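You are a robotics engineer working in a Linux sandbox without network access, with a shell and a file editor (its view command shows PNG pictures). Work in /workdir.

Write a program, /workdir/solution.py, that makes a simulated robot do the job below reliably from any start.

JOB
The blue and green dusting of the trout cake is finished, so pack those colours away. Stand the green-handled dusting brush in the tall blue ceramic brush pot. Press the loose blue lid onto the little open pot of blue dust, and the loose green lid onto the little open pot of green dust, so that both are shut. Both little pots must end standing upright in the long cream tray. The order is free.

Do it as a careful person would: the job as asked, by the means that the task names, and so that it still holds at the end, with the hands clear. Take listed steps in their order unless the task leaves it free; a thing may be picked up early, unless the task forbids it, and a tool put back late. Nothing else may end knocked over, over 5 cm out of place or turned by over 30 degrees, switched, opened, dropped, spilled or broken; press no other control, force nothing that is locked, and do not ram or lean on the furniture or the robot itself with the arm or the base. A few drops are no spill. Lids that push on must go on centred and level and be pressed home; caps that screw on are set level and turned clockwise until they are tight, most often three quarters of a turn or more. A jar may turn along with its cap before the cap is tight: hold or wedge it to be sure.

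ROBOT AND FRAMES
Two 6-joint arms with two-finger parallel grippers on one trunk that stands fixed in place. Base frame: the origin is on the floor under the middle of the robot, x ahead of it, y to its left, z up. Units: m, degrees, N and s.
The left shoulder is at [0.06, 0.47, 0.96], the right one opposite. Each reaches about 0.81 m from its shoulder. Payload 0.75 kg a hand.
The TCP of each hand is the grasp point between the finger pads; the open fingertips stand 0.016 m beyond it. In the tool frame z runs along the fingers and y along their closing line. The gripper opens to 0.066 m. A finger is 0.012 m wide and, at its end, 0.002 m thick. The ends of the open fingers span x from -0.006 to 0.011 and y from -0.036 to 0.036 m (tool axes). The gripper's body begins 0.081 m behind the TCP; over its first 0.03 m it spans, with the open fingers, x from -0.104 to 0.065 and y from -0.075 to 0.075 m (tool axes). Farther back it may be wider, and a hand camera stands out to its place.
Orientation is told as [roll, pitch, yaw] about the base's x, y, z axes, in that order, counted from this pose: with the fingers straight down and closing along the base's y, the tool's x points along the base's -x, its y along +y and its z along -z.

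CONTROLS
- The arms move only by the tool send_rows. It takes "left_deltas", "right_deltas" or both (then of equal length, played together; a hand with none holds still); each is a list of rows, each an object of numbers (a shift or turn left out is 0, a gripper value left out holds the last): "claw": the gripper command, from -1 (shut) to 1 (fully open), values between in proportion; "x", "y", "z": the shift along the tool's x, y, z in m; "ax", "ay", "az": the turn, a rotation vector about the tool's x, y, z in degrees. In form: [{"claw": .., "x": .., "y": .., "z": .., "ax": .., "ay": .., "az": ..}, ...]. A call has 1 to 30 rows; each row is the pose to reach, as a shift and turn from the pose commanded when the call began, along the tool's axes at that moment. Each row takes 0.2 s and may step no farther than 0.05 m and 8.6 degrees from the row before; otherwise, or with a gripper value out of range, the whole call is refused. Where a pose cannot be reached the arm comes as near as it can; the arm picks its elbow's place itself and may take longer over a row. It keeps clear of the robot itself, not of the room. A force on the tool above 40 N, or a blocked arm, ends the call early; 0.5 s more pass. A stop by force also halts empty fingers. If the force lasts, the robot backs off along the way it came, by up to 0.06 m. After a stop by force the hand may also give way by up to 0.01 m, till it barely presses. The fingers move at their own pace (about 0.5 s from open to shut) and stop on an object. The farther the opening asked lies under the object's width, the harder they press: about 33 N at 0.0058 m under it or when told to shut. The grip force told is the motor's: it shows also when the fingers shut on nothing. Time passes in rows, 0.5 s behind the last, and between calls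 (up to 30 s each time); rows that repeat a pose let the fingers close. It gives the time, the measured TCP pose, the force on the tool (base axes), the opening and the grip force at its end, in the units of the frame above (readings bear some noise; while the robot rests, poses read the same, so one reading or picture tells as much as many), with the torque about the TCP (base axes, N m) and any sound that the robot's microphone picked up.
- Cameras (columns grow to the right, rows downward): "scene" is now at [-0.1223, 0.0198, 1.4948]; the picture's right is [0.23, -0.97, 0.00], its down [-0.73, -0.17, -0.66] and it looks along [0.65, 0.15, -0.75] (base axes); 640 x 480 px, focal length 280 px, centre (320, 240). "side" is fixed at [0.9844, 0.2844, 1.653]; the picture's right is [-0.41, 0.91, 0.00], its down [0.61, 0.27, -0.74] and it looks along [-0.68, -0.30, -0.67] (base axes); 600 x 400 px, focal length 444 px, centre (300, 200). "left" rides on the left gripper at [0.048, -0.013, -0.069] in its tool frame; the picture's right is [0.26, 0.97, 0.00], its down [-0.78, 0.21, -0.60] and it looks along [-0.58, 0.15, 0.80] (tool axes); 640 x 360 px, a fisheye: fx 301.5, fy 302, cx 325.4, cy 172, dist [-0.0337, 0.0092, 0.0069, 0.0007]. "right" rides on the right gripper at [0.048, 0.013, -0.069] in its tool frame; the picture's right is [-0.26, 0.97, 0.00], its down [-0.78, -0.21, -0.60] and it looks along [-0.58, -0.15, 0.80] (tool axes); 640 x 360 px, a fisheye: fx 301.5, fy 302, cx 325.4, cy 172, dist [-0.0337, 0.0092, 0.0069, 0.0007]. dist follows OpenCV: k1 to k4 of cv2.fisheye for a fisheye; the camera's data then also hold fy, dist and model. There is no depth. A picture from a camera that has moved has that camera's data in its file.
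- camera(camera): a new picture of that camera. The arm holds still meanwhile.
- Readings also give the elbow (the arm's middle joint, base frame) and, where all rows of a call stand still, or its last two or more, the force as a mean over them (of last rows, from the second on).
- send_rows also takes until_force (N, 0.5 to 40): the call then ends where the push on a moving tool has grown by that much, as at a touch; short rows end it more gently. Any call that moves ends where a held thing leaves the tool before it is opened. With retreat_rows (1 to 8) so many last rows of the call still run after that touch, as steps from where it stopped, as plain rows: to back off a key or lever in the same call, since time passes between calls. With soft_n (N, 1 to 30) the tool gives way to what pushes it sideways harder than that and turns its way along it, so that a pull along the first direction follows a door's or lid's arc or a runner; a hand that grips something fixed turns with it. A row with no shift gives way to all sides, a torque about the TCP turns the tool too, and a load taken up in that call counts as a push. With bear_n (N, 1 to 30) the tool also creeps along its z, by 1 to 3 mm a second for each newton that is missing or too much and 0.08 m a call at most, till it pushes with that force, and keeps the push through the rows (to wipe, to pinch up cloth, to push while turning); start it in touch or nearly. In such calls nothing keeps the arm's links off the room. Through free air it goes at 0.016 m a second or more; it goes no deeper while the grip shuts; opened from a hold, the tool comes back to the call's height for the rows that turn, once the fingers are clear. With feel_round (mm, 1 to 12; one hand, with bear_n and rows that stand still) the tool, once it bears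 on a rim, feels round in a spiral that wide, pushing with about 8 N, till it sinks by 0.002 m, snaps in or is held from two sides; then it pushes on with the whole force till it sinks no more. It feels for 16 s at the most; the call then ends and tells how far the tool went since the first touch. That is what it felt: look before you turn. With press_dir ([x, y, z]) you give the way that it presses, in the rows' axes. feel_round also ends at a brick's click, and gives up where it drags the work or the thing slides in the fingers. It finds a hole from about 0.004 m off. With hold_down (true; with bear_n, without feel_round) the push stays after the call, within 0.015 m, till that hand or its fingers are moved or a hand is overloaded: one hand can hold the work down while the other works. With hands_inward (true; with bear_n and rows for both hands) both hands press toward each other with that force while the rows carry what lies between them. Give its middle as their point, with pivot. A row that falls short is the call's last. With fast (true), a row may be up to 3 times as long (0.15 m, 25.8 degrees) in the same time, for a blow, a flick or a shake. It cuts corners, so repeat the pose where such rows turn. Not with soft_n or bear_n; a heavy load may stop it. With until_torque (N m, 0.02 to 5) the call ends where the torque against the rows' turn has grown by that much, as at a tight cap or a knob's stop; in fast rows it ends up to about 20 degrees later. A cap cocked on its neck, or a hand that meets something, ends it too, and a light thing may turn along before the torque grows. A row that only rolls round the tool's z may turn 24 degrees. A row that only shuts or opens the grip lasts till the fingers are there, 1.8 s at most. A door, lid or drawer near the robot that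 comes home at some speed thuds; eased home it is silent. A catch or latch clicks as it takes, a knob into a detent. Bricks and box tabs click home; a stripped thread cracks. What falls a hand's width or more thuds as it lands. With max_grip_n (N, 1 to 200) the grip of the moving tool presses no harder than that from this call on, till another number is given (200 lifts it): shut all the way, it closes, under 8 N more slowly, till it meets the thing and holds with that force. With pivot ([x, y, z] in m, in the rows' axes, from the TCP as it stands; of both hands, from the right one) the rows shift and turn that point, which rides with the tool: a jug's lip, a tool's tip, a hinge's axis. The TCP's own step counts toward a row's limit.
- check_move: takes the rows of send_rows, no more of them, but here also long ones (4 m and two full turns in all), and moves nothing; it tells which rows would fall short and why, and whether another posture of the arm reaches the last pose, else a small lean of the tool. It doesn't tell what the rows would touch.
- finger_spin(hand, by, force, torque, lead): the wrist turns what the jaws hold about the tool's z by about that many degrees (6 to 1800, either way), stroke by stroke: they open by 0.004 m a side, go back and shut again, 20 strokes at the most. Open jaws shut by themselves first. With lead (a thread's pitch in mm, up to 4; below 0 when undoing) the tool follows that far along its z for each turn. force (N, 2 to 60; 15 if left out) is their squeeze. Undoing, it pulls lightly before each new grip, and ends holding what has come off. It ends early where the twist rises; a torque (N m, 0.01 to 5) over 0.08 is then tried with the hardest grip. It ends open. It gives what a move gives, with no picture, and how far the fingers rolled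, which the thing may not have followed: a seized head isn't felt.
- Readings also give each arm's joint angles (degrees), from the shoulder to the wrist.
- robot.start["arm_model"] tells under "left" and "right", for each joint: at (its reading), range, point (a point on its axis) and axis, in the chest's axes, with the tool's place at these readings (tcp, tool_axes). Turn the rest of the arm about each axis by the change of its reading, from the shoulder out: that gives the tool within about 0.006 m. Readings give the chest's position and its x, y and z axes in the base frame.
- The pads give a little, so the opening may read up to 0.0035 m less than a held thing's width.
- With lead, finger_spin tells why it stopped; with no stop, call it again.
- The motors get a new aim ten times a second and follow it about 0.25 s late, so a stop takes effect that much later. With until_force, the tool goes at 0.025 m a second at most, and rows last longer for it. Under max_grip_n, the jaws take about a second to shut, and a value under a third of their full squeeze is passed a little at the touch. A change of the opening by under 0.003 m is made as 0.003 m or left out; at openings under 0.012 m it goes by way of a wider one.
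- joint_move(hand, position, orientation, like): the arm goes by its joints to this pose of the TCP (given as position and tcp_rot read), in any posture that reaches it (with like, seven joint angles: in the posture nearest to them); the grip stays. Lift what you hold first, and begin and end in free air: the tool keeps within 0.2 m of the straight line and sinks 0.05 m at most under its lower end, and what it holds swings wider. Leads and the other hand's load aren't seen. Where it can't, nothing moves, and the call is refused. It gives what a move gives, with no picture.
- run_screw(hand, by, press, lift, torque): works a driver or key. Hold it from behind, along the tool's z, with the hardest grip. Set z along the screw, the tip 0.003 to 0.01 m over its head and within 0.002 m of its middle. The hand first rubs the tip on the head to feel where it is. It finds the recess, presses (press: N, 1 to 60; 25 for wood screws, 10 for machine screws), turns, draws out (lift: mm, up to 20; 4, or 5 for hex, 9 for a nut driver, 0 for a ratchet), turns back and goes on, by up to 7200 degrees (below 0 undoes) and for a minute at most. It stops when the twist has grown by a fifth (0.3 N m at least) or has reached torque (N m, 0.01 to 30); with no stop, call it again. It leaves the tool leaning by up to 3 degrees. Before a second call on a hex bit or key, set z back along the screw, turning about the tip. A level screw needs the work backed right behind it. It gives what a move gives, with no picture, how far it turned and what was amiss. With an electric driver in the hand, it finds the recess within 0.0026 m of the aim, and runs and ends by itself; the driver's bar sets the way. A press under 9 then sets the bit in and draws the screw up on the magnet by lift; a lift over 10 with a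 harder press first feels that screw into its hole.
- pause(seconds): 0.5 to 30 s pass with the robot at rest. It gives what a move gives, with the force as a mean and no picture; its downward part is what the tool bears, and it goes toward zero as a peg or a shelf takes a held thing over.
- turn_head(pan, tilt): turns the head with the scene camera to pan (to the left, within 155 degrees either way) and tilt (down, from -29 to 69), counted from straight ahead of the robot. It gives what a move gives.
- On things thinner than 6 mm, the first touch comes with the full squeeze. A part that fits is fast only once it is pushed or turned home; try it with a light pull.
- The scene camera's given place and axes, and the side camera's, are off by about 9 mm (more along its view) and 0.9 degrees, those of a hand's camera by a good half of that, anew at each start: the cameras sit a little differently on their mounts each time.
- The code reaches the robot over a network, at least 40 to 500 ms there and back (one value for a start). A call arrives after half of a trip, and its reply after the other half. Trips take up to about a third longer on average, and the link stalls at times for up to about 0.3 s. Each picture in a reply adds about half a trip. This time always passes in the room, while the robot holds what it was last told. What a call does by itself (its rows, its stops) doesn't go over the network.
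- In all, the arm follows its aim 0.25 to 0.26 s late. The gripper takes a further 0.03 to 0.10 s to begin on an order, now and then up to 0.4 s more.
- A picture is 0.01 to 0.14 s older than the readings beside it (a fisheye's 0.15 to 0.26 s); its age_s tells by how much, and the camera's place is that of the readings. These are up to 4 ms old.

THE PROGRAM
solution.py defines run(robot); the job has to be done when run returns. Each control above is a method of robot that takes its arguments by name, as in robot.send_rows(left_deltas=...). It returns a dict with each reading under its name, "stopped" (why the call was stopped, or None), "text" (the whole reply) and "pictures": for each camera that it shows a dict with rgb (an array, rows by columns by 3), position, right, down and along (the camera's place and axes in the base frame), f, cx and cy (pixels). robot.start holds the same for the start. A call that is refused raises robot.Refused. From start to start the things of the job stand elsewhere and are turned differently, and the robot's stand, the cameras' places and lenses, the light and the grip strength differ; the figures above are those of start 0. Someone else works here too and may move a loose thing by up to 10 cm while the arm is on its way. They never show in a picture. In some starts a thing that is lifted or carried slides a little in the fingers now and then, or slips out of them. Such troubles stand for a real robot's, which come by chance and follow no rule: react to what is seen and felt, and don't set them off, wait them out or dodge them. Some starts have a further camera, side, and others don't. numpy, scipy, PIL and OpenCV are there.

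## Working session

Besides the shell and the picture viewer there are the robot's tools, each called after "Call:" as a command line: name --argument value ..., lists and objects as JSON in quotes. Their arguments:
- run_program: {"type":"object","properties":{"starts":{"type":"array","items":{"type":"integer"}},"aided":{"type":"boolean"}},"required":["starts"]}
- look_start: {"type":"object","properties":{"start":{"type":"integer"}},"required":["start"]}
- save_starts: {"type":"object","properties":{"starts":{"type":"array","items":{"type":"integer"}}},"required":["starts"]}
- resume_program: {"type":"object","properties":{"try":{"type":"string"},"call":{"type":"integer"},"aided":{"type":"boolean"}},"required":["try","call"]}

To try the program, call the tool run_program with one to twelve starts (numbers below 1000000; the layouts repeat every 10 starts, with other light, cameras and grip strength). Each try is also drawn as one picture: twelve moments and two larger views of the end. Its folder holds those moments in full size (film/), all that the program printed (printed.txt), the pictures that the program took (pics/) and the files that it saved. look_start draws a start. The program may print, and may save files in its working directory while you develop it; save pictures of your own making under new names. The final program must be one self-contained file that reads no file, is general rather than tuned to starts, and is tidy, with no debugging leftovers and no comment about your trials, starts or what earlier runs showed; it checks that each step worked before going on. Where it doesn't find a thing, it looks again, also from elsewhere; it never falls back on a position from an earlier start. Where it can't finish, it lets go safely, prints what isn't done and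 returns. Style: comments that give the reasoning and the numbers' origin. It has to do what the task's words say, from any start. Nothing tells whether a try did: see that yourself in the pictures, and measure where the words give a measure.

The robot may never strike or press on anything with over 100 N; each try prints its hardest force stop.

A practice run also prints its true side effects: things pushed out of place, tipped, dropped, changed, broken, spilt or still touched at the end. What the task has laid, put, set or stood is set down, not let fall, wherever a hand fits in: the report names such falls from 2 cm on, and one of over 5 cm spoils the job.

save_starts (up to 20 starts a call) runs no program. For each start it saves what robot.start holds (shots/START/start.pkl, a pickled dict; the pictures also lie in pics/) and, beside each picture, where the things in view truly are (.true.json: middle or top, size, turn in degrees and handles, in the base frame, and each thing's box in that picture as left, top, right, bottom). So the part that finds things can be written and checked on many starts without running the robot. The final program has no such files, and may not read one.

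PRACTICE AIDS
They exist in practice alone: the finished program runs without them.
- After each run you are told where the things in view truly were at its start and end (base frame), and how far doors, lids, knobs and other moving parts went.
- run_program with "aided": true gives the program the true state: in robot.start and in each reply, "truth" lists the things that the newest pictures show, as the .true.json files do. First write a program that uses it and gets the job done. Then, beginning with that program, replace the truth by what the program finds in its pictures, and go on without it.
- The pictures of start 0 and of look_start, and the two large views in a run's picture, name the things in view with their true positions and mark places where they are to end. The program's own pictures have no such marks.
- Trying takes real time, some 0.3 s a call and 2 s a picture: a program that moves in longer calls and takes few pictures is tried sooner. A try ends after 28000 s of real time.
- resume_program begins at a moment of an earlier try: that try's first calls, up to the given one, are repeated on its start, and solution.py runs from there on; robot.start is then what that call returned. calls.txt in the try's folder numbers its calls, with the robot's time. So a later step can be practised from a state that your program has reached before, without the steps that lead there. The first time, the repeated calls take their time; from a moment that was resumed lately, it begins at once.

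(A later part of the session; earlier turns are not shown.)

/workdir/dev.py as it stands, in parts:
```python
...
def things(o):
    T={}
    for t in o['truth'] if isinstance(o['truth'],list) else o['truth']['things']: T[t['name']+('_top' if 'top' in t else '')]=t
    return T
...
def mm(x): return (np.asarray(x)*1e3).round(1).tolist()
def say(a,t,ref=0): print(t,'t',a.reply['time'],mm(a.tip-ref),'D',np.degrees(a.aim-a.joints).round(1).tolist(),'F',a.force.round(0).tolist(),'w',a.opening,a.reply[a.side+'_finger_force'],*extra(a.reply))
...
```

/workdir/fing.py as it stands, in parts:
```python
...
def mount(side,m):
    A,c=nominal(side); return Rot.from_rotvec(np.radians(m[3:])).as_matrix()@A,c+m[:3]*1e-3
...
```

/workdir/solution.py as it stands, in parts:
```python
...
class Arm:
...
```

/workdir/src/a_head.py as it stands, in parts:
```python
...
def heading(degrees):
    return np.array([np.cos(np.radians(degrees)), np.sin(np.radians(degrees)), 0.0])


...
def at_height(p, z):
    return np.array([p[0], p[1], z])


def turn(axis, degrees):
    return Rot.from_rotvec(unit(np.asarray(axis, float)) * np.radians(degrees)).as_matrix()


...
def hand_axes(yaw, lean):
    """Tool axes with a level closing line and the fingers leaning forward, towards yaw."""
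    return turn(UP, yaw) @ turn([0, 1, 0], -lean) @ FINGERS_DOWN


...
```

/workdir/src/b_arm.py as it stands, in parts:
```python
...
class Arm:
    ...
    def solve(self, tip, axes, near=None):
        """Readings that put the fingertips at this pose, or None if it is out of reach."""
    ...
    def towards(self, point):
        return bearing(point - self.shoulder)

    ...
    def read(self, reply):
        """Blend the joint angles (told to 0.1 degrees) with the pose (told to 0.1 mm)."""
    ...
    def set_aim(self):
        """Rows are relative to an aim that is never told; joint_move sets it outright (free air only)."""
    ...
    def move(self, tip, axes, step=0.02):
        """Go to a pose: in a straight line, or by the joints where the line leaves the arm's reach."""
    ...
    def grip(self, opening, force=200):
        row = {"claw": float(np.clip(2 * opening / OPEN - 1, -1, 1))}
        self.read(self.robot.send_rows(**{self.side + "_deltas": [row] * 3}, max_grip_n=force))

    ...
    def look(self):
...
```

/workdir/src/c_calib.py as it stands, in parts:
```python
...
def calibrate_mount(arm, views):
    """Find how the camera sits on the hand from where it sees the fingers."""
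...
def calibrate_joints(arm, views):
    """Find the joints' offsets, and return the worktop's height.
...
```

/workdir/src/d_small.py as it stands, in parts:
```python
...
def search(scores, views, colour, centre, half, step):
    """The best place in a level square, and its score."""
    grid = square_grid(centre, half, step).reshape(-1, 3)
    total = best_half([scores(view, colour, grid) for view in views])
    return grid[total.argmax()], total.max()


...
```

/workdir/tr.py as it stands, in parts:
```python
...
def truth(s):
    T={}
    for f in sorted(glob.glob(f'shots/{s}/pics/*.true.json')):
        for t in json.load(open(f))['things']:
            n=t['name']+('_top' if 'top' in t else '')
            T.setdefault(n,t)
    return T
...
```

```bash
cd /workdir && cat src/c_calib.py src/d_small.py && cat dev.py off.py mont.py tr.py
```

```text
# ---------------------------------------------------------------------------- calibration

# The three straight edges in a finger's outline, measured in the hand cameras' pictures: from, to
# (mm in the tool frame, y counted from half the opening), samples, and the side where the room is.
FINGER_EDGES = [((-2.36, 0.0, 16.3), (-22.65, 5.64, -40.0), 24, 1),
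                ((-2.36, 0.0, 16.3), (7.54, 0.0, 16.25), 6, -1),
                ((7.54, 1.93, 16.25), (13.78, 15.65, -15.0), 16, -1)]


def finger_outline(opening):
    """Points on both fingers' edges, points a little farther along, and the room's side."""
    points, ahead, sides = [], [], []
    for finger in (-1, 1):
        for start, end, count, side in FINGER_EDGES:
            start, end = ((np.array(p) / 1000 + [0, opening / 2, 0]) * [1, finger, 1] for p in (start, end))
            along = unit(end - start)
            points.append(np.linspace(start + along * 0.002, end - along * 0.002, count))
            ahead.append(points[-1] + along * 0.0005)
            sides.append(np.full(count, -side * finger))
    return np.concatenate(points), np.concatenate(ahead), np.concatenate(sides)


def finger_pixels(arm, view, mount):
    """The fingers' outline in a picture, with normals that point into the room."""
    points, ahead, sides = finger_outline(view.opening)
    view.axes, view.place = arm.camera_on_tool(mount)
    pixels = view.project(points)
    return pixels, unit(view.project(ahead) - pixels)[:, ::-1] * [1, -1] * sides[:, None]


def mask_fingers(arm, view):
    """Mark the wedge that each finger hides, and the corners outside the lens's circle."""
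    height, width = view.clear.shape
    for outline in finger_pixels(arm, view, arm.mount)[0].reshape(2, -1, 2):
        pad, end, back = np.split(outline, np.cumsum([edge[2] for edge in FINGER_EDGES[:2]]))
        side = -width if back[-1, 0] < end[0, 0] else 2 * width
        foot = pad[-1] + unit(pad[-1] - pad[0]) * height
        # The knuckle stands out by up to 25 px over the end of the finger's back.
        wedge = np.r_[[foot], pad[::-1], end, back, [back[-1] - [0, 25], [side, back[-1, 1] - 25], [side, foot[1]]]]
        cv2.fillPoly(view.clear, [np.round(wedge).astype(np.int32)], 0)
    rows, columns = np.ogrid[:height, :width]
    view.clear[np.hypot(columns - view.middle[0], rows - view.middle[1]) > 318] = 0
    view.clear = cv2.erode(view.clear, np.ones((7, 7), np.uint8))


def calibrate_mount(arm, views):
    """Find how the camera sits on the hand from where it sees the fingers."""
    greys = [np.exp(view.log).mean(2) for view in views]
    span = np.arange(-15, 15.1, 1.25) / 1000  # the mount is off by some 5 mm, most along the view
    shifts = np.stack(np.meshgrid(span, span, span), -1).reshape(-1, 3)
    contrast = 0
    for view, grey in list(zip(views, greys))[:3]:
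        _, normals = finger_pixels(arm, view, np.zeros(6))
        pixels = view.project(finger_outline(view.opening)[0] - shifts[:, None])
        grey = np.minimum(cv2.GaussianBlur(grey, (0, 0), 1.5), 110)  # all that is not black counts alike
        contrast += (sample(grey, pixels + 2 * normals) - sample(grey, pixels - 2 * normals)).sum(1)
    mount = np.r_[shifts[contrast.argmax()] * 1000, 0, 0, 0]

    def misses(mount, found):
        out = [mount / [5, 5, 5, 0.4, 0.4, 0.4]]
        for view, (edges, rise) in zip(views, found):
            pixels, normals = finger_pixels(arm, view, mount)
            out.append(tamed(((pixels - edges) * normals).sum(1)[rise > 25] / (reach / 5)))
        return np.concatenate(out)

    for reach in (6, 3, 2):
        found = [rising_edges(grey, *finger_pixels(arm, view, mount), reach) for view, grey in zip(views, greys)]
        mount = least_squares(misses, mount, args=(found,), max_nfev=12).x
    arm.mount = mount
    for view in views:
        view.clear[:] = 1
        mask_fingers(arm, view)


def matched_rays(views):
    """Features that two pictures share: the pictures' numbers and the rays in each camera."""
    sift = cv2.SIFT_create(1500, contrastThreshold=0.012)
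    features, pairs, rays = [], [], []
    for number, view in enumerate(views):
        keys, looks = sift.detectAndCompute(cv2.cvtColor(view.rgb, cv2.COLOR_RGB2GRAY), view.clear.astype(np.uint8))
        if len(keys) < 10:
            continue
        looks = np.sqrt(looks / looks.sum(1, keepdims=True))
        own = view.own_rays(np.array([key.pt for key in keys]) - 0.25)  # SIFT's upsampling adds 0.25 px
        for other, other_looks, other_rays in features:
            unlike = 1 - looks @ other_looks.T
            best, two = unlike.argmin(1), np.partition(unlike, 1, axis=1)
            sure = (two[:, 0] < 0.6 * two[:, 1]) & (unlike.argmin(0)[best] == np.arange(len(best)))
            pairs += [(number, other)] * sure.sum()
            rays += list(zip(own[sure], other_rays[best[sure]]))
        features.append((number, looks, own))
    return np.array(pairs), np.array(rays)


def calibrate_joints(arm, views):
    """Find the joints' offsets, and return the worktop's height.

    With the right offsets the rays to a feature meet, and the worktop's speckles lie level.
    The waist's offset only turns the whole scene, so each arm keeps to what it has seen itself.
    """
    pairs, rays = matched_rays(views)
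    if len(pairs) < 100:
        raise Trouble("the hand's pictures have too little in common to calibrate the arm")
    mount = arm.mount.copy()

    def crossings(x):
        """How far (px) the rays miss each other; the height where they meet, and its error per px."""
        arm.offsets, arm.mount = np.radians(np.r_[0, x[:5]]), mount + x[5:11]
        for view in views:
            arm.locate(view)
        places = np.array([view.place for view in views])[pairs]
        a, b = np.einsum("npij,npj->pni", np.array([view.axes for view in views])[pairs], rays)
        base, normal = places[:, 1] - places[:, 0], np.cross(a, b)
        across_a, across_b = np.cross(base, a), np.cross(base, b)
        miss = (across_a * b).sum(1) / np.sqrt((across_a ** 2 + across_b ** 2).sum(1) + 1e-12)
        sine = np.linalg.norm(normal, axis=1) + 1e-9
        depth = (across_b * normal).sum(1) / sine ** 2
        focal = views[0].focal[0]
        return miss * focal, places[:, 0, 2] + depth * a[:, 2], abs(depth) / sine / focal

    def misses(x, sigma, on_top, spread):
        miss, height, _ = crossings(x)
        prior = x[:11] / np.r_[[3] * 5, [0.4] * 3, [0.12] * 3]
        # Matches share their pictures' errors, so each counts for less than a measurement of its own.
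        return np.r_[0.4 * tamed(miss / sigma), 0.4 * tamed((height - x[11])[on_top] / spread), prior]

    x = np.zeros(12)
    for sigma in (10, 3, 1):
        x = least_squares(misses, x, args=(sigma, [], 1), max_nfev=10).x
    for band in (0.006, 0.003):
        miss, height, error = crossings(x)
        good = (abs(miss) < 1.5) & (error < 0.01) & (abs(height - TOP_GUESS) < 0.04)
        if good.sum() < 20:
            raise Trouble("the worktop was not found in the hand's pictures")
        x[11] = height[good][(abs(height[good] - height[good, None]) < 0.002).sum(1).argmax()]
        on_top = good & (abs(height - x[11]) < band + error)
        x = least_squares(misses, x, args=(0.5, on_top, 0.5 * error[on_top]), x_scale="jac", max_nfev=12).x
    crossings(x)
    return x[11]


# ---------------------------------------------------------------------------- lids and little pots

BOARD_HEIGHT = 0.048                     # the cake board's top, on its turntable, over the worktop
LID_RADIUS, LID_HEIGHT = 0.017, 0.0052
DISC_RADIUS, DISC_HEIGHT = 0.0122, 0.0045  # the coloured disc in the clear lid
POT_RADIUS, POT_HEIGHT = 0.0145, 0.0285
DUST_HEIGHT = 0.011
BLUENESS = {"blue": 1, "green": -1}      # the green is an olive, so it lacks blue; board and cake do not


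def tint(log, colour):
    return BLUENESS[colour] * (log[..., 2] - log[..., 1])


def best_half(scores):
    """Mean of the better half of the views' scores: glare or a finger spoils some views."""
    return np.sort(scores, axis=0)[len(scores) // 2:].mean(0)


def lid_scores(view, colour, centres):
    """How well (0 to 1) a level disc at each centre is set off from its rim, in shade and in tint."""
    spokes = ring(16)
    inner, outer = (sample(view.log, view.project(centres[..., None, :] + spokes * (DISC_RADIUS + d)))
                    for d in (-0.0016, 0.0016))
    shade = np.clip((outer - inner).mean(-1) / 0.12, -1, 1).mean(-1)
    hue = np.clip(tint(inner - outer, colour) / 0.07, -1, 1).mean(-1)
    return np.minimum(shade, hue).clip(0) * view.sees(centres)


def pot_scores(view, colour, feet):
    """How much (0 to 1) dark dust of this colour stands out over each foot point."""
    dust = np.r_[ring(6) * 0.008, [[0, 0, 0]], ring(4) * 0.007 - UP * 0.007] + UP * DUST_HEIGHT
    inside = sample(view.log, view.project(feet[..., None, :] + dust))
    around = np.median(sample(view.log, view.project(feet[..., None, :] + ring(8) * 0.026 + UP * 0.008)), -2)
    dark = np.clip((around.mean(-1)[..., None] - inside.mean(-1) - 0.3) / 0.6, 0, 1).mean(-1)
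    hue = np.clip(tint(inside, colour) / 0.3, -1, 1).mean(-1)
    return np.sqrt(dark * hue.clip(0)) * view.sees(feet + UP * DUST_HEIGHT)


def search(scores, views, colour, centre, half, step):
    """The best place in a level square, and its score."""
    grid = square_grid(centre, half, step).reshape(-1, 3)
    total = best_half([scores(view, colour, grid) for view in views])
    return grid[total.argmax()], total.max()


def fit_disc(views, colour, centre, normal=UP, loose=0.01, height=0.01):
    """Fit the lid's disc to its edge. Returns centre, normal and the share of the edge that was seen.

    loose is the leeway of the normal (radians), height that of the centre's height (m).
    """
    frame = Rot.align_vectors([normal], [UP])[0].as_matrix()
    spokes = ring(48)
    # The disc stands out most in the channel that its colour lacks.
    images = [np.exp(view.log[..., 1 if colour == "blue" else 2]) for view in views]

    def tilt(x):
        return frame @ Rot.from_rotvec([x[3], x[4], 0]).as_matrix()

    def circle(x, radius=DISC_RADIUS):
        return centre + x[:3] / 1000 + radius * spokes @ tilt(x).T

    def off_edge(x, found):
        return np.concatenate([((view.project(circle(x)) - edges) * normals).sum(1)[good]
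                               for view, (edges, normals, good) in zip(views, found)])

    def misses(x, found, sigma):
        return np.r_[tamed(off_edge(x, found) / sigma), x / [10, 10, height * 1000, loose, loose]]

    x = np.zeros(5)
    for reach in (4, 2.5, 1.5):
        found = []
        for view, image in zip(views, images):
            pixels = view.project(circle(x))
            normals = unit(view.project(circle(x, DISC_RADIUS * 1.05)) - pixels)
            edges, rise = rising_edges(image, pixels, normals, reach)
            found.append((edges, normals, (rise > 6) & view.sees(circle(x))))
        x = least_squares(misses, x, args=(found, reach / 4), x_scale=[1, 1, 1, 0.05, 0.05], max_nfev=20).x
    return centre + x[:3] / 1000, tilt(x)[:, 2], (abs(off_edge(x, found)) < 0.7).sum() / len(spokes) / len(views)




# ---- dev only
import pickle as _pk
_LOG=[]; TAG=['']
_look=Arm.look
def _look2(s):
    o=s.robot.camera(camera=s.side); pic=o['pictures'][s.side]
    class P:
        def camera(_,camera): return o
    r=s.robot; s.robot=P(); v=_look(s); s.robot=r
    import sys; f=sys._getframe(1)
    _LOG.append(dict(tag=TAG[0] or f.f_back.f_code.co_name+'.'+f.f_code.co_name,side=s.side,pic=pic,joints=s.joints,opening=s.opening,offsets=s.offsets.copy(),mount=s.mount.copy(),truth=o.get('truth'),time=s.reply['time'])); v.n=len(_LOG)-1; v.truth=things(o) if o.get('truth') else None
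    return v
Arm.look=_look2
def things(o):
    T={}
    for t in o['truth'] if isinstance(o['truth'],list) else o['truth']['things']: T[t['name']+('_top' if 'top' in t else '')]=t
    return T
def extra(o): return [l for l in o['text'].split('\n') if not l.startswith(('time:','left','right','chest','head'))]
def mm(x): return (np.asarray(x)*1e3).round(1).tolist()
def say(a,t,ref=0): print(t,'t',a.reply['time'],mm(a.tip-ref),'D',np.degrees(a.aim-a.joints).round(1).tolist(),'F',a.force.round(0).tolist(),'w',a.opening,a.reply[a.side+'_finger_force'],*extra(a.reply))
_run=run
def run(robot):
    try: _run(robot)
    finally: _pk.dump((_LOG,{k:v for k,v in robot.start.items() if k!='pictures'}),open('log.pkl','wb'))
import glob,pickle,time,sys
exec(''.join(open(f).read() for f in sorted(glob.glob('/workdir/src/*.py'))))
from mont import mont
from tr import truth,start
np.set_printoptions(precision=4,suppress=True,linewidth=200)
class Fake:
    def __init__(s,st): s.start=st
    def camera(s,camera): return {'pictures':{camera:s.pic}}
def old(s,side,idx):
    r=Fake(start(s)); a=Arm(r,side); L=pickle.load(open(f'runs/004_start{s}/log.pkl','rb')); V=[]
    for i in idx:
        l=L[i]; a.read({side+'_joint angles':l['q'],side+'_position':l['p'],side+'_tcp_rot':Rot.from_matrix(l['R']@FINGERS_DOWN).as_euler('xyz',degrees=True),side+'_gripper_width':l['w'],side+'_force':[0,0,0]}); r.pic=l['pic']; V.append(a.look())
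    return a,V
def ortho(v,c,half,step):
    G=square_grid(c,half,step)[::-1,::-1]; return sample(v.rgb,v.project(G))*v.sees(G)[...,None]
def poly(im,uv,col,s=1,closed=True):
    cv2.polylines(im,[np.round(((uv+.5)*s-.5)*16).astype(np.int32)],closed,col,1,cv2.LINE_AA,4)
def dots(im,uv,col,s=1,r=1):
    for u in np.reshape(uv,(-1,2)): cv2.circle(im,tuple(int(x) for x in np.clip(np.round((u+.5)*s-.5),-9,9999)),r,col,-1)
def crop(v,X,half=60,s=4,draw=()):
    c=np.round(v.project(X)).astype(int); im=cv2.warpAffine(v.rgb,np.float32([[s,0,(half-c[0])*s+(s-1)/2],[0,s,(half-c[1])*s+(s-1)/2]]),(int(2*half*s),)*2,flags=cv2.INTER_CUBIC)
    for P,col in draw: dots(im,v.project(P)-c+half,col,s)
    return np.ascontiguousarray(im[::-1,::-1])
def load(d):
    L,st=pickle.load(open(d+'/log.pkl','rb')); r=Fake(st); arms={s:Arm(r,s) for s in('left','right')}; V=[]
    for n,l in enumerate(L):
        if l['side'] in arms:
            a=arms[l['side']]; last=[k for k in L if k['side']==l['side']][-1]; a.offsets=last['offsets']; a.mount=last['mount']; a.joints=l['joints']; a.opening=l['opening']; r.pic=l['pic']; v=a.look(); v.arm=a; v.tip=a.tip; v.tool=a.axes
        else: v=View(l['pic'])
        v.tag=l['tag']; v.n=n; v.side=l['side']; v.time=l.get('time'); v.truth=l.get('truth'); V.append(v)
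    return V
def lastrun(s=None): return sorted(glob.glob('/workdir/runs/*_start'+('*' if s is None else str(s))))[-1]
import sys,pickle,cv2,numpy as np
def mont(ims,cols,out,tags=None):
    h=max(i.shape[0] for i in ims); w=max(i.shape[1] for i in ims); rows=-(-len(ims)//cols)
    M=np.zeros((rows*h,cols*w,3),np.uint8)
    for k,i in enumerate(ims):
        if i.ndim==2: i=np.dstack([i]*3)
        M[k//cols*h:k//cols*h+i.shape[0],k%cols*w:k%cols*w+i.shape[1]]=i
        if tags: cv2.putText(M,str(tags[k]),(k%cols*w+5,k//cols*h+16),0,.55,(255,0,0),2)
    cv2.imwrite(out,M[...,::-1])
if __name__=='__main__':
    L=pickle.load(open(sys.argv[1]+'/log.pkl','rb'))
    idx=eval(sys.argv[2]) if len(sys.argv)>2 else range(len(L))
    mont([L[i]['pic']['rgb'] for i in idx],3,'pics/m.png',[f"{i} {L[i]['tag']}" for i in idx])
import json,glob,pickle
def truth(s):
    T={}
    for f in sorted(glob.glob(f'shots/{s}/pics/*.true.json')):
        for t in json.load(open(f))['things']:
            n=t['name']+('_top' if 'top' in t else '')
            T.setdefault(n,t)
    return T
def start(s): return pickle.load(open(f'shots/{s}/start.pkl','rb'))
if __name__=='__main__':
  for s in range(20):
    T=truth(s); d=start(s)
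    print('==',s,d['left_position'],d['right_position'],d['head pan, tilt'],d['chest position'],list(d['pictures']),d['pictures']['scene']['f'],d['pictures']['scene']['position'],d['pictures']['left']['f'])
    for n in sorted(T):
        t=T[n]
        if s<11: print('   ',n,t.get('centre',t.get('top')),t.get('size'),t.get('yaw'),t.get('tilt'),t.get('foot_top_z'))
```

View /workdir/start0/pics/000_scene.png

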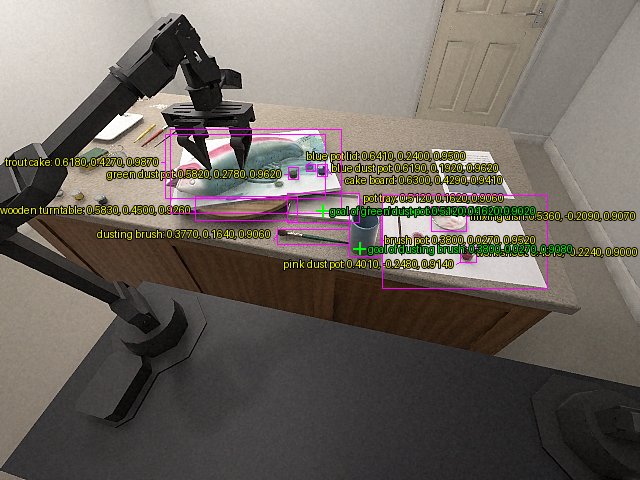

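```bash
cd /workdir && cat e2.py e4.py && python3 -c "
from tr import *
for s in (0,):
    T=truth(s)
    for n in sorted(T): print(n,T[n])
"; ls pics
```

```text
def reach(a,p,R): return np.linalg.norm(p-.2*R[:,2]-a.sh)
def run(robot):
    T=things(robot.start)
    g=np.array(T['green dust pot']['centre']); b=np.array(T['blue dust pot']['centre']); gl=np.array(T['green pot lid']['centre'])
    a=Arm(robot,'left' if g[1]>0.03 else 'right')
    rng=np.random.default_rng(1); M=[]
    c=(g+b)/2; y=a.yaw(c); u=np.array([np.cos(np.radians(y)),np.sin(np.radians(y)),0])
    a.jm(a.sh+u*.42+[0,0,.16],lean(y,0))
    def rec(tag):
        M.append(dict(tag=tag,cp=a.cp,cR=a.cR,o={k:v for k,v in a.o.items() if k not in('pictures','truth')}))
    for cl in (1,.3,-.3,-.8):
        a.claw(cl); a.pic('claw'); rec('claw')
    a.claw(1)
    n=0
    while n<32:
        tilt=rng.uniform(0,38); d=rng.uniform(.08,.25); yy=y+rng.uniform(-25,25)
        R=lean(yy,tilt); el=np.radians(min(85,62-tilt+rng.uniform(5,20)))
        v=np.array([np.cos(np.radians(yy)),np.sin(np.radians(yy)),0])
        p=c+np.array([-.03,-.02,0])+rng.uniform(-.02,.02,3)*[1,1,0]-v*d*np.cos(el)+[0,0,d*np.sin(el)]
        if p[2]<c[2]+.105 or reach(a,p,R)>.59: continue
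        a.go(p,R,hold=2); rec('pose'); a.pic('pose'); n+=1
        if n%8==0:
            for k in range(6):
                a.go(a.cp+rng.uniform(-.008,.008,3),hold=2); rec('small')
                if k%2: a.pic('small')
    pickle.dump(M,open('moves.pkl','wb')); pickle.dump(robot.start['arm_model'],open('model.pkl','wb'))
    dump()
def run(robot):
    a=Arm(robot,'left'); K=Kin(robot.start['arm_model']['left'])
    p=np.array([.56,.15,1.03]); a.jm(p+[0,0,.04],lean(-33,30)); u=np.array([np.cos(np.radians(-33)),np.sin(np.radians(-33)),0]); v=np.cross([0,0,1],u); B=np.array([u,v,[0,0,1]])
    def D(): 
        q=np.radians(a.o['left_joint angles'])[IDX]; return np.degrees(K.ik(a.cp,a.cR,q)-q).round(1).tolist()
    for name,off,step in(('vert',[0,0,.03],.01),('vertslow',[0,0,.03],.002),('diag',[-.01,.01,.03],.01),('diagback',[.01,.01,.03],.004)):
        for k in range(10):
            t=p+(u+v)*.0003*max(0,k-3)
            a.go(t+np.array(off)@B); a.go(t,step=step); print(name,k,(B@(a.p-t)*1e3).round(1).tolist(),D(),a.o['left_joint angles'])
    for k in range(6):
        a.go(a.cp,hold=3); print('still',(B@(a.p-t)*1e3).round(1).tolist(),D(),a.f)
    for k in range(12):
        a.go(a.cp-[0,0,.002]); print('down',(B@(a.p-a.cp)*1e3).round(1).tolist(),D(),a.f)
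blue dust pot {'name': 'blue dust pot', 'centre': [0.619, 0.192, 0.962], 'size': [0.029, 0.029, 0.028], 'yaw': 56.0, 'tilt': 0, 'foot_top_z': [0.947, 0.976], 'box': [194, 225, 218, 252]}
blue pot lid {'name': 'blue pot lid', 'centre': [0.641, 0.24, 0.95], 'size': [0.034, 0.034, 0.005], 'yaw': 89.0, 'tilt': 0, 'foot_top_z': [0.947, 0.952], 'box': [227, 242, 245, 259]}
brush pot {'name': 'brush pot', 'centre': [0.38, 0.027, 0.952], 'size': [0.07, 0.07, 0.105], 'yaw': 89.0, 'tilt': 0, 'foot_top_z': [0.899, 1.004], 'box': [72, 36, 160, 105]}
cake board {'name': 'cake board', 'centre': [0.63, 0.429, 0.941], 'size': [0.508, 0.378, 0.012], 'yaw': 114.0, 'tilt': 0, 'foot_top_z': [0.935, 0.947], 'box': [178, 165, 507, 315]}
dusting brush {'name': 'dusting brush', 'centre': [0.377, 0.164, 0.906], 'size': [0.021, 0.02, 0.205], 'yaw': 2.0, 'tilt': 92, 'foot_top_z': [0.892, 0.92], 'box': [151, 54, 291, 112]}
green dust pot {'name': 'green dust pot', 'centre': [0.582, 0.278, 0.962], 'size': [0.029, 0.029, 0.028], 'yaw': 30.0, 'tilt': 0, 'foot_top_z': [0.947, 0.976], 'box': [248, 227, 271, 254]}
green pot lid {'name': 'green pot lid', 'centre': [0.531, 0.311, 0.95], 'size': [0.034, 0.034, 0.005], 'yaw': 89.0, 'tilt': 0, 'foot_top_z': [0.947, 0.952], 'box': [278, 208, 300, 227]}
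mixing dish {'name': 'mixing dish', 'centre': [0.536, -0.209, 0.907], 'size': [0.1, 0.098, 0.014], 'yaw': 89.0, 'tilt': 0, 'foot_top_z': [0.9, 0.914]}
pink dust pot {'name': 'pink dust pot', 'centre': [0.401, -0.248, 0.914], 'size': [0.029, 0.029, 0.028], 'yaw': 109.0, 'tilt': 0, 'foot_top_z': [0.9, 0.928], 'box': [20, 45, 44, 72]}
pot tray {'name': 'pot tray', 'centre': [0.512, 0.162, 0.906], 'size': [0.215, 0.115, 0.014], 'yaw': -84.0, 'tilt': 0, 'foot_top_z': [0.899, 0.913], 'box': [189, 128, 275, 191]}
pot tray_top {'name': 'pot tray', 'top': [0.512, 0.162, 0.902], 'size': [0.2, 0.1], 'yaw': -84.0}
trout cake {'name': 'trout cake', 'centre': [0.618, 0.427, 0.987], 'size': [0.497, 0.314, 0.08], 'yaw': 114.0, 'tilt': 0, 'foot_top_z': [0.947, 1.027], 'box': [210, 193, 502, 317]}
wooden turntable {'name': 'wooden turntable', 'centre': [0.583, 0.45, 0.926], 'handles': [[0.392, 0.532, 0.926]], 'moves': 'turns', 'axis': [0.0, 0.0, 1.0], 'pivot': [0.583, 0.45, 0.917], 'now': -0.0, 'shut_open': [0.0, 360.0], 'box': [259, 136, 410, 184]}
work sheet {'name': 'work sheet', 'centre': [0.481, -0.224, 0.9], 'corners': [[0.324, -0.033, 0.899], [0.348, -0.432, 0.9], [0.638, -0.415, 0.9], [0.614, -0.015, 0.9]], 'top_z': 0.9, 'own_corners': [[0.638, -0.415, 0.9], [0.614, -0.015, 0.9], [0.324, -0.033, 0.899], [0.348, -0.432, 0.9]], 'lies_open': 1.0, 'box': [-10, -30, 133, 123]}
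m.png
m0.png
m1.png
```

```bash
cd /workdir && cat > mk <<'E'
#!/bin/bash
# ./mk [exp.py] : dev build ; ./mk final : clean build
cd /workdir
if [ "$1" = final ]; then cat src/*.py > solution.py; else cat src/*.py $1 dev.py > solution.py; fi
python3 -m py_compile solution.py && wc -l solution.py
E
chmod +x mk
cat > e5.py <<'E'
SURVEY = [(-0.20, 0.00, 0.26, 0, 0), (-0.26, 0.05, 0.28, -10, -8), (-0.16, 0.10, 0.22, -30, 10), (-0.09, 0.06, 0.18, -20, 25),
          (-0.06, 0.00, 0.18, 0, 28), (-0.10, -0.07, 0.18, 25, 25), (-0.18, -0.12, 0.22, 35, 5), (-0.26, -0.06, 0.18, 10, 20),
          (-0.17, 0.00, 0.18, 0, 0)]
def survey(arm, spot):
    b = arm.towards(spot); views=[]
    arm.set_aim()
    for k,(ahead,left,up,yaw,lean) in enumerate(SURVEY):
        tip = at_height(spot, TOP_GUESS) + turn(UP,b) @ [ahead,left,up]
        axes = hand_axes(b+yaw, lean)
        while arm.solve(tip, axes) is None: tip = tip - heading(b)*0.01
        arm.move(tip, axes, 0.03); say(arm,'survey',tip)
        if k==0:
            for o in (0.02,0.045):
                arm.grip(o); views.append(arm.look())
            arm.grip(OPEN)
        views.append(arm.look())
    calibrate_mount(arm, views[:3]+views[4::2])
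    top=calibrate_joints(arm, views[2:])
    print('top',top,'off',np.degrees(arm.offsets).round(2),'mount',arm.mount.round(2))
    return views[2:], top
def run(robot):
    T=things(robot.start)
    g=np.array(T['green dust pot']['centre']); b=np.array(T['blue dust pot']['centre'])
    a=Arm(robot,'left' if g[1]>0.03 else 'right')
    V,top=survey(a,(g+b)/2); z=top+BOARD_HEIGHT
    P={}
    for c in BLUENESS:
        P[c+' pot lid']=search(lid_scores,V,c,at_height((g+b)/2,z+.003),.15,.002)
        P[c+' dust pot']=search(pot_scores,V,c,at_height((g+b)/2,z),.15,.003)
    for n,(p,s) in P.items(): print(n,mm(p),s,T[n]['centre'])
    a.grip(0.046)
    for n,(p,s) in P.items():
        TAG[0]=n
        for yaw,lean,back,up in ((15,25,0.02,0.085),(40,30,0.02,0.06),(15,30,0.0,0.05)):
            y=a.towards(p)+yaw
            while a.solve(p-heading(y)*back+UP*up,hand_axes(y,lean)) is None and lean<45: lean+=2
            t=p-heading(y)*back+UP*up
            a.move(t,hand_axes(y,lean)); say(a,n,t); a.look()
        a.move(t+UP*.04,hand_axes(y,lean))
E
./mk e5.py
```

```text
663 solution.py
```

Call:
run_program --starts '[0,2,7,13]' --aided true

```text
start 0: the program crashed; ended at 38 s after 31 calls; force stops 0; side effects: none; picture: runs/007_start0/film.png
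truly, at the start (base frame, m): dusting brush middle [0.377, 0.164, 0.906], turned 2.0 degrees; brush pot middle [0.38, 0.027, 0.952], turned 89.0 degrees; blue dust pot middle [0.619, 0.192, 0.962], turned 56.0 degrees; pot tray top [0.512, 0.162, 0.902], turned -84.0 degrees; green dust pot middle [0.582, 0.278, 0.962], turned 30.0 degrees; pink dust pot middle [0.401, -0.248, 0.914], turned 109.0 degrees; green pot lid middle [0.531, 0.311, 0.95], turned 89.0 degrees; pot tray middle [0.512, 0.162, 0.906], turned -84.0 degrees; work sheet middle [0.481, -0.224, 0.9], its own corners [[0.638, -0.415, 0.9], [0.614, -0.015, 0.9], [0.324, -0.033, 0.899], [0.348, -0.432, 0.9]], 100% lying open; trout cake middle [0.618, 0.427, 0.987], turned 114.0 degrees; wooden turntable middle [0.583, 0.45, 0.926], turned to -0.0 degrees (shut 0.0, open 360.0); mixing dish middle [0.536, -0.209, 0.907], turned 89.0 degrees; blue pot lid middle [0.641, 0.24, 0.95], turned 89.0 degrees; cake board middle [0.63, 0.429, 0.941], turned 114.0 degrees
truly, at the end (base frame, m): dusting brush middle [0.377, 0.164, 0.906], turned 2.0 degrees; brush pot middle [0.38, 0.027, 0.952], turned 89.0 degrees; blue dust pot middle [0.619, 0.192, 0.962], turned 56.0 degrees; pot tray top [0.512, 0.162, 0.902], turned -84.0 degrees; green dust pot middle [0.582, 0.278, 0.962], turned 30.0 degrees; blue pot lid middle [0.641, 0.24, 0.95], turned 89.0 degrees; green pot lid middle [0.531, 0.311, 0.95], turned 89.0 degrees; pot tray middle [0.512, 0.162, 0.906], turned -84.0 degrees; cake board middle [0.63, 0.429, 0.941], turned 114.0 degrees; wooden turntable middle [0.583, 0.45, 0.926], turned to -0.0 degrees (shut 0.0, open 360.0); trout cake middle [0.618, 0.427, 0.987], turned 114.0 degrees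; pink dust pot middle [0.401, -0.248, 0.914], turned 109.0 degrees; flat brush middle [0.463, -0.074, 0.903], turned -85.0 degrees; work sheet middle [0.481, -0.224, 0.9], its own corners [[0.638, -0.415, 0.9], [0.614, -0.015, 0.9], [0.324, -0.033, 0.899], [0.348, -0.432, 0.9]], 100% lying open; pink pot lid middle [0.447, -0.123, 0.902], turned 89.0 degrees; mixing dish middle [0.536, -0.209, 0.907], turned 89.0 degrees
truly, parts that move: wooden turntable turns from 0 (shut) to 360 (open) degrees: -0 at the start, -0 to -0 on the way, -0 at the end
survey t 2.8 [0.2, 0.1, 0.9] D [-0.2, 0.0, -0.9, 0.1, 0.4, -0.2] F [-18.0, 7.0, -16.0] w 0.0661 0.1
survey t 9.8 [0.2, 0.0, 0.4] D [-0.1, -1.5, 0.2, -0.1, 0.3, -0.4] F [13.0, -4.0, 10.0] w 0.0659 0.1
survey t 12.4 [0.8, 0.5, 0.2] D [-0.2, -0.2, -0.7, 0.4, -0.4, -0.4] F [-17.0, 2.0, -11.0] w 0.0659 0.1
survey t 14.1 [-0.9, 0.6, 0.9] D [0.2, -2.2, 0.0, 0.4, -0.5, 0.4] F [19.0, -3.0, 9.0] w 0.0659 0.0
survey t 16.1 [2.0, -0.4, 1.2] D [0.2, -0.5, -0.2, -0.2, -0.5, 0.3] F [-16.0, 8.0, -9.0] w 0.0659 0.0
survey t 18.2 [-1.2, 0.6, -0.5] D [0.1, -0.2, -0.8, 0.1, 0.1, 0.1] F [-13.0, 11.0, -9.0] w 0.0659 0.1
survey t 20.1 [-0.1, -0.3, -0.4] D [0.1, -0.1, -0.9, 0.4, 0.4, 0.3] F [-12.0, 12.0, -13.0] w 0.0659 0.1
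survey t 22.3 [0.5, -0.6, -0.4] D [-0.1, -1.7, 0.2, -0.2, -0.5, -0.2] F [10.0, -10.0, 8.0] w 0.0659 0.1
survey t 24.2 [-0.8, -0.3, 0.0] D [-0.2, 0.0, -1.0, 0.2, 0.5, -0.1] F [-16.0, 7.0, -11.0] w 0.0659 0.1
top 0.8978725193772852 off [ 0.   -0.37  0.35  5.62 -0.89  2.07] mount [-1.04 -0.09 -9.38 -0.1   0.04 -0.58]
blue pot lid [636.5, 215.0, 948.9] 0.83414793 [0.641, 0.24, 0.95]
blue dust pot [609.5, 169.0, 945.9] 0.79473495 [0.619, 0.192, 0.962]
green pot lid [528.5, 291.0, 948.9] 0.9062201 [0.531, 0.311, 0.95]
green dust pot [576.5, 256.0, 945.9] 0.77820385 [0.582, 0.278, 0.962]
blue pot lid t 33.2 [1.6, -0.6, -0.6] D [0.2, -0.7, -0.1, -0.4, -0.6, 0.3] F [-5.0, 3.0, 1.0] w 0.0459 0.1
blue pot lid t 35.3 [-0.9, -0.7, -1.3] D [0.1, -0.7, -0.3, -0.2, -0.1, 0.1] F [-24.0, 16.0, -9.0] w 0.0459 0.1
blue pot lid t 37.4 [0.2, -0.2, -0.5] D [-0.1, -0.4, -0.7, 0.1, -0.2, -0.3] F [-15.0, 8.0, -2.0] w 0.0459 0.1
Traceback (most recent call last):
  File "solution.py", line 662, in run
    try: _run(robot)
         ~~~~^^^^^^^
  File "solution.py", line 637, in run
    a.move(t+UP*.04,hand_axes(y,lean))
    ~~~~~~^^^^^^^^^^^^^^^^^^^^^^^^^^^^
  File "solution.py", line 316, in move
    raise Trouble(f"{np.round(tip, 3)} is out of the {self.side} arm's reach")
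<run_path>.Trouble: [0.637 0.215 1.039] is out of the left arm's reach

start 2: the program crashed; ended at 24 s after 24 calls; force stops 0; side effects: none; picture: runs/007_start2/film.png
truly, at the start (base frame, m): dusting brush middle [0.323, -0.557, 0.907], turned -2.0 degrees; brush pot middle [0.316, -0.694, 0.953], turned 85.0 degrees; blue dust pot middle [0.566, -0.547, 0.962], turned 52.0 degrees; pot tray top [0.549, -0.624, 0.903], turned 110.0 degrees; green dust pot middle [0.536, -0.458, 0.962], turned 26.0 degrees; teal pot lid middle [0.392, 0.378, 0.928], turned 85.0 degrees; teal dust pot middle [0.392, 0.378, 0.914], turned 85.0 degrees; white pot lid middle [0.386, 0.299, 0.928], turned 85.0 degrees; white dust pot middle [0.386, 0.299, 0.914], turned 85.0 degrees; green pot lid middle [0.488, -0.422, 0.951], turned 85.0 degrees; trout cake middle [0.582, -0.312, 0.988], turned 110.0 degrees; yellow pot lid middle [0.379, 0.219, 0.928], turned 85.0 degrees; yellow dust pot middle [0.379, 0.219, 0.914], turned 85.0 degrees; ramekin middle [0.578, 0.444, 0.923], turned 85.0 degrees; wooden turntable middle [0.549, -0.286, 0.927], turned to -0.0 degrees (shut 0.0, open 360.0); cake board middle [0.594, -0.311, 0.942], turned 110.0 degrees
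truly, at the end (base frame, m): dusting brush middle [0.323, -0.557, 0.907], turned -2.0 degrees; brush pot middle [0.316, -0.694, 0.953], turned 85.0 degrees; blue dust pot middle [0.566, -0.547, 0.962], turned 52.0 degrees; pot tray top [0.549, -0.624, 0.903], turned 110.0 degrees; green dust pot middle [0.536, -0.458, 0.962], turned 26.0 degrees; green pot lid middle [0.488, -0.422, 0.951], turned 85.0 degrees; blue pot lid middle [0.591, -0.501, 0.951], turned 85.0 degrees; pot tray middle [0.549, -0.624, 0.907], turned 110.0 degrees; teal pot lid middle [0.392, 0.378, 0.928], turned 85.0 degrees; trout cake middle [0.582, -0.312, 0.988], turned 110.0 degrees; teal dust pot middle [0.392, 0.378, 0.914], turned 85.0 degrees; wooden turntable middle [0.549, -0.286, 0.927], turned to -0.0 degrees (shut 0.0, open 360.0); cake board middle [0.594, -0.311, 0.942], turned 110.0 degrees; white pot lid middle [0.386, 0.299, 0.928], turned 85.0 degrees; white dust pot middle [0.386, 0.299, 0.914], turned 85.0 degrees; flat brush middle [0.392, -0.802, 0.904], turned -91.0 degrees
truly, parts that move: wooden turntable turns from 0 (shut) to 360 (open) degrees: -0 at the start, -0 to -0 on the way, -0 at the end
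survey t 3.2 [0.8, -0.4, 1.2] D [0.1, 0.0, -0.7, -0.0, -0.2, 0.2] F [-12.0, 2.0, -11.0] w 0.066 0.1
survey t 9.7 [0.8, -0.7, -0.9] D [0.2, -1.4, -0.1, 0.3, 0.4, 0.4] F [13.0, 0.0, 11.0] w 0.066 0.0
survey t 11.8 [-0.5, 0.4, 1.0] D [0.1, 0.0, 0.1, -0.1, -0.4, 0.3] F [1.0, -0.0, 8.0] w 0.066 0.0
survey t 13.8 [0.5, -0.5, 0.6] D [0.1, -0.2, 0.3, -0.3, -0.5, 0.3] F [1.0, 2.0, 7.0] w 0.066 0.1
survey t 15.7 [0.1, 0.7, 1.2] D [-0.0, 0.1, -0.9, 0.0, -0.3, -0.1] F [-11.0, 2.0, -4.0] w 0.066 0.1
survey t 17.9 [-1.2, -0.0, -1.8] D [-0.0, 0.0, -1.1, 0.3, 0.3, 0.2] F [-11.0, 6.0, -8.0] w 0.066 0.1
survey t 19.8 [0.9, 0.1, -0.2] D [-0.1, -0.1, -0.9, -0.2, 0.4, -0.1] F [-10.0, 7.0, -12.0] w 0.066 0.1
survey t 22.0 [-0.0, 0.3, 0.6] D [0.1, -1.1, 0.3, 0.2, -0.5, 0.6] F [9.0, -5.0, 8.0] w 0.066 0.1
survey t 23.9 [0.6, -2.4, -0.2] D [0.5, -0.1, -0.9, -0.1, 0.5, 0.5] F [-14.0, 0.0, -10.0] w 0.066 0.1
top 0.9000079164016815 off [ 0.   -0.33  0.39  0.66 -0.27 -3.1 ] mount [  1.1   -0.68 -12.7    0.71   0.14  -0.13]
Traceback (most recent call last):
  File "solution.py", line 662, in run
    try: _run(robot)
         ~~~~^^^^^^^
  File "solution.py", line 628, in run
    for n,(p,s) in P.items(): print(n,mm(p),s,T[n]['centre'])
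                                              ~^^^
KeyError: 'blue pot lid'

start 7: the program crashed; ended at 24 s after 24 calls; force stops 0; side effects: none; picture: runs/007_start7/film.png
truly, at the start (base frame, m): dusting brush middle [0.42, 0.216, 0.911], turned 0.0 degrees; brush pot middle [0.418, 0.079, 0.957], turned 87.0 degrees; blue dust pot middle [0.662, 0.235, 0.967], turned 54.0 degrees; pot tray top [0.663, 0.177, 0.908], turned 12.0 degrees; green dust pot middle [0.629, 0.323, 0.967], turned 28.0 degrees; green pot lid middle [0.579, 0.357, 0.955], turned 87.0 degrees; pink dust pot middle [0.43, -0.197, 0.919], turned 107.0 degrees; trout cake middle [0.67, 0.47, 0.992], turned 112.0 degrees; work sheet middle [0.511, -0.175, 0.905], its own corners [[0.661, -0.372, 0.905], [0.651, 0.028, 0.905], [0.361, 0.021, 0.905], [0.371, -0.379, 0.905]], 100% lying open
truly, at the end (base frame, m): dusting brush middle [0.42, 0.216, 0.911], turned 0.0 degrees; brush pot middle [0.418, 0.079, 0.957], turned 87.0 degrees; blue dust pot middle [0.662, 0.235, 0.967], turned 54.0 degrees; pot tray top [0.663, 0.177, 0.908], turned 12.0 degrees; green dust pot middle [0.629, 0.323, 0.967], turned 28.0 degrees; green pot lid middle [0.579, 0.357, 0.955], turned 87.0 degrees; blue pot lid middle [0.686, 0.282, 0.955], turned 87.0 degrees; trout cake middle [0.67, 0.47, 0.992], turned 112.0 degrees; wooden turntable middle [0.636, 0.495, 0.932], turned to -0.0 degrees (shut 0.0, open 360.0); cake board middle [0.682, 0.472, 0.947], turned 112.0 degrees; pot tray middle [0.663, 0.177, 0.912], turned 12.0 degrees; pink dust pot middle [0.43, -0.197, 0.919], turned 107.0 degrees; flat brush middle [0.498, -0.025, 0.908], turned -87.0 degrees;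 work sheet middle [0.511, -0.175, 0.905], its own corners [[0.661, -0.372, 0.905], [0.651, 0.028, 0.905], [0.361, 0.021, 0.905], [0.371, -0.379, 0.905]], 100% lying open; pink pot lid middle [0.48, -0.074, 0.907], turned 87.0 degrees
truly, parts that move: wooden turntable turns from 0 (shut) to 360 (open) degrees: -0 at the start, -0 to -0 on the way, -0 at the end
survey t 2.7 [-0.3, -1.3, 1.5] D [-0.2, -0.3, -0.4, -0.0, -0.0, -0.3] F [-21.0, 7.0, -19.0] w 0.066 0.1
survey t 9.6 [1.5, 0.2, -1.4] D [-0.1, -1.7, -0.0, -0.1, 0.4, -0.2] F [15.0, -3.0, 11.0] w 0.066 0.0
survey t 12.3 [0.2, 0.1, 0.1] D [-0.1, -0.2, -0.8, 0.2, -0.2, 0.0] F [-22.0, 0.0, -14.0] w 0.066 0.1
survey t 14.2 [-0.9, -0.3, 3.3] D [0.1, -2.4, 0.5, 0.3, -0.8, -0.2] F [23.0, -1.0, 10.0] w 0.066 0.0
survey t 16.1 [0.7, -0.1, 0.3] D [0.2, -0.4, -0.5, -0.3, -0.5, 0.4] F [-14.0, 5.0, -5.0] w 0.066 0.0
survey t 18.1 [-0.5, 0.5, -0.4] D [0.2, -0.1, -1.0, -0.3, 0.4, 0.3] F [-18.0, 13.0, -10.0] w 0.066 0.0
survey t 20.0 [-0.0, -1.1, -0.0] D [0.1, -0.2, -0.8, 0.1, 0.4, 0.0] F [-18.0, 14.0, -16.0] w 0.066 0.1
survey t 22.1 [0.5, 0.0, -1.0] D [-0.1, -1.9, 0.2, -0.1, -0.5, -0.2] F [11.0, -9.0, 8.0] w 0.066 0.0
survey t 24.0 [-0.5, -0.4, -0.2] D [-0.2, 0.0, -1.1, 0.2, 0.5, -0.3] F [-20.0, 6.0, -13.0] w 0.066 0.0
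top 0.9038923593330905 off [ 0.    0.29 -0.14 -2.59 -1.68 -0.82] mount [ 2.39 -1.23 -9.02 -0.31  0.31  0.49]
Traceback (most recent call last):
  File "solution.py", line 662, in run
    try: _run(robot)
         ~~~~^^^^^^^
  File "solution.py", line 628, in run
    for n,(p,s) in P.items(): print(n,mm(p),s,T[n]['centre'])
                                              ~^^^
KeyError: 'blue pot lid'

start 13: the program crashed; ended at 47 s after 31 calls; force stops 0; side effects: none; picture: runs/007_start13/film.png
truly, at the start (base frame, m): dusting brush middle [0.391, 0.134, 0.904], turned 2.0 degrees; brush pot middle [0.392, -0.004, 0.95], turned 89.0 degrees; blue dust pot middle [0.633, 0.158, 0.959], turned 56.0 degrees; pot tray top [0.563, 0.104, 0.9], turned -74.0 degrees; green dust pot middle [0.597, 0.245, 0.959], turned 30.0 degrees; pink dust pot middle [0.41, -0.279, 0.912], turned 109.0 degrees; green pot lid middle [0.547, 0.278, 0.948], turned 89.0 degrees; work sheet middle [0.49, -0.256, 0.897], its own corners [[0.644, -0.449, 0.898], [0.625, -0.049, 0.898], [0.336, -0.063, 0.897], [0.355, -0.462, 0.897]], 100% lying open; pot tray middle [0.563, 0.104, 0.904], turned -74.0 degrees; mixing dish middle [0.545, -0.242, 0.905], turned 89.0 degrees; blue pot lid middle [0.655, 0.206, 0.948], turned 89.0 degrees; pink pot lid middle [0.457, -0.155, 0.9], turned 89.0 degrees; trout cake middle [0.635, 0.393, 0.985], turned 114.0 degrees
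truly, at the end (base frame, m): dusting brush middle [0.391, 0.134, 0.904], turned 2.0 degrees; brush pot middle [0.392, -0.004, 0.95], turned 89.0 degrees; blue dust pot middle [0.633, 0.158, 0.959], turned 56.0 degrees; pot tray top [0.563, 0.104, 0.9], turned -74.0 degrees; green dust pot middle [0.597, 0.245, 0.959], turned 30.0 degrees; blue pot lid middle [0.655, 0.206, 0.948], turned 89.0 degrees; green pot lid middle [0.547, 0.278, 0.948], turned 89.0 degrees; pot tray middle [0.563, 0.104, 0.904], turned -74.0 degrees; cake board middle [0.647, 0.395, 0.939], turned 114.0 degrees; wooden turntable middle [0.6, 0.417, 0.924], turned to -0.0 degrees (shut 0.0, open 360.0); trout cake middle [0.635, 0.393, 0.985], turned 114.0 degrees; pink dust pot middle [0.41, -0.279, 0.912], turned 109.0 degrees; flat brush middle [0.474, -0.105, 0.901], turned -85.0 degrees; work sheet middle [0.49, -0.256, 0.897], its own corners [[0.644, -0.449, 0.898], [0.625, -0.049, 0.898], [0.336, -0.063, 0.897], [0.355, -0.462, 0.897]], 100% lying open; mixing dish middle [0.545, -0.242, 0.905], turned 89.0 degrees; pink pot lid middle [0.457, -0.155, 0.9], turned 89.0 degrees
truly, parts that move: wooden turntable turns from 0 (shut) to 360 (open) degrees: -0 at the start, -0 to -0 on the way, -0 at the end
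survey t 3.3 [-0.8, -0.8, 0.8] D [-0.4, -0.1, -0.8, 0.4, 0.2, -0.5] F [-20.0, 9.0, -20.0] w 0.0659 0.1
survey t 12.9 [0.6, 1.1, 0.5] D [0.1, -1.6, 0.2, -0.2, 0.1, 0.0] F [14.0, -4.0, 11.0] w 0.0659 0.1
survey t 16.3 [-0.4, -0.6, 0.5] D [-0.2, 0.0, -1.1, 0.2, -0.2, -0.3] F [-17.0, 2.0, -10.0] w 0.0659 0.1
survey t 18.6 [-0.5, -0.9, 4.2] D [0.1, -2.4, 0.8, 0.2, -0.8, 0.1] F [21.0, -4.0, 10.0] w 0.0659 0.1
survey t 21.1 [1.3, -1.7, -0.8] D [0.1, -0.6, -0.3, -0.5, -0.7, 0.1] F [-17.0, 9.0, -7.0] w 0.0659 0.1
survey t 23.9 [0.0, 1.1, -0.6] D [0.3, -0.2, -0.9, -0.4, 0.2, 0.3] F [-15.0, 13.0, -11.0] w 0.0659 0.1
survey t 26.4 [1.4, -1.1, 0.2] D [0.1, -0.8, 0.1, 0.5, -0.1, 0.3] F [-16.0, 17.0, -17.0] w 0.0659 0.1
survey t 29.2 [0.3, 1.0, -1.2] D [-0.1, -1.7, 0.1, -0.1, -0.4, -0.2] F [7.0, -8.0, 6.0] w 0.0659 0.0
survey t 31.7 [-1.2, -0.0, -0.2] D [-0.0, -0.0, -1.2, -0.0, 0.5, -0.1] F [-18.0, 9.0, -13.0] w 0.0659 0.2
top 0.8967787783808033 off [ 0.    0.13  0.04 -2.68 -0.96 -0.02] mount [-4.28  2.04  4.25  0.62  0.26  0.19]
blue pot lid [663.0, 217.5, 947.8] 0.85410595 [0.655, 0.206, 0.948]
blue dust pot [639.0, 171.5, 944.8] 0.7351223 [0.633, 0.158, 0.959]
green pot lid [553.0, 287.5, 947.8] 0.8340641 [0.547, 0.278, 0.948]
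green dust pot [606.0, 255.5, 944.8] 0.78256816 [0.597, 0.245, 0.959]
blue pot lid t 41.4 [1.9, 0.1, 1.3] D [0.2, -0.6, -0.1, -0.1, -0.5, 0.1] F [1.0, 0.0, 3.0] w 0.0461 0.1
blue pot lid t 44.1 [-0.7, -0.4, -2.4] D [0.2, -0.7, -0.3, -0.7, -0.0, 0.3] F [-24.0, 17.0, -8.0] w 0.0461 0.0
blue pot lid t 46.9 [-1.2, -0.8, -2.3] D [-0.1, -0.7, -0.5, -0.2, -0.1, 0.1] F [-26.0, 13.0, -10.0] w 0.0461 0.0
Traceback (most recent call last):
  File "solution.py", line 662, in run
    try: _run(robot)
         ~~~~^^^^^^^
  File "solution.py", line 637, in run
    a.move(t+UP*.04,hand_axes(y,lean))
    ~~~~~~^^^^^^^^^^^^^^^^^^^^^^^^^^^^
  File "solution.py", line 316, in move
    raise Trouble(f"{np.round(tip, 3)} is out of the {self.side} arm's reach")
<run_path>.Trouble: [0.663 0.218 1.038] is out of the left arm's reach
```

```bash
cd /workdir && python3 - <<'E'
s=open('e5.py').read()
s=s.replace("s,T[n]['centre'])","s,T.get(n,{}).get('centre'))")
i=s.index("        for yaw,lean,back,up in")
s=s[:i]+'''        for yaw,lean,back,up in ((15,25,0.02,0.095),(40,30,0.02,0.06),(15,30,0.0,0.05),(15,30,0,0.095)):
            y=a.towards(p)+yaw
            t=p-heading(y)*back+UP*up
            while a.solve(t,hand_axes(y,lean)) is None and lean<60: lean+=2
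            a.move(t,hand_axes(y,lean)); a.look()
'''
s=s.replace("; say(arm,'survey',tip)","")
open('e5.py','w').write(s)
E
./mk e5.py
```

```text
662 solution.py
```

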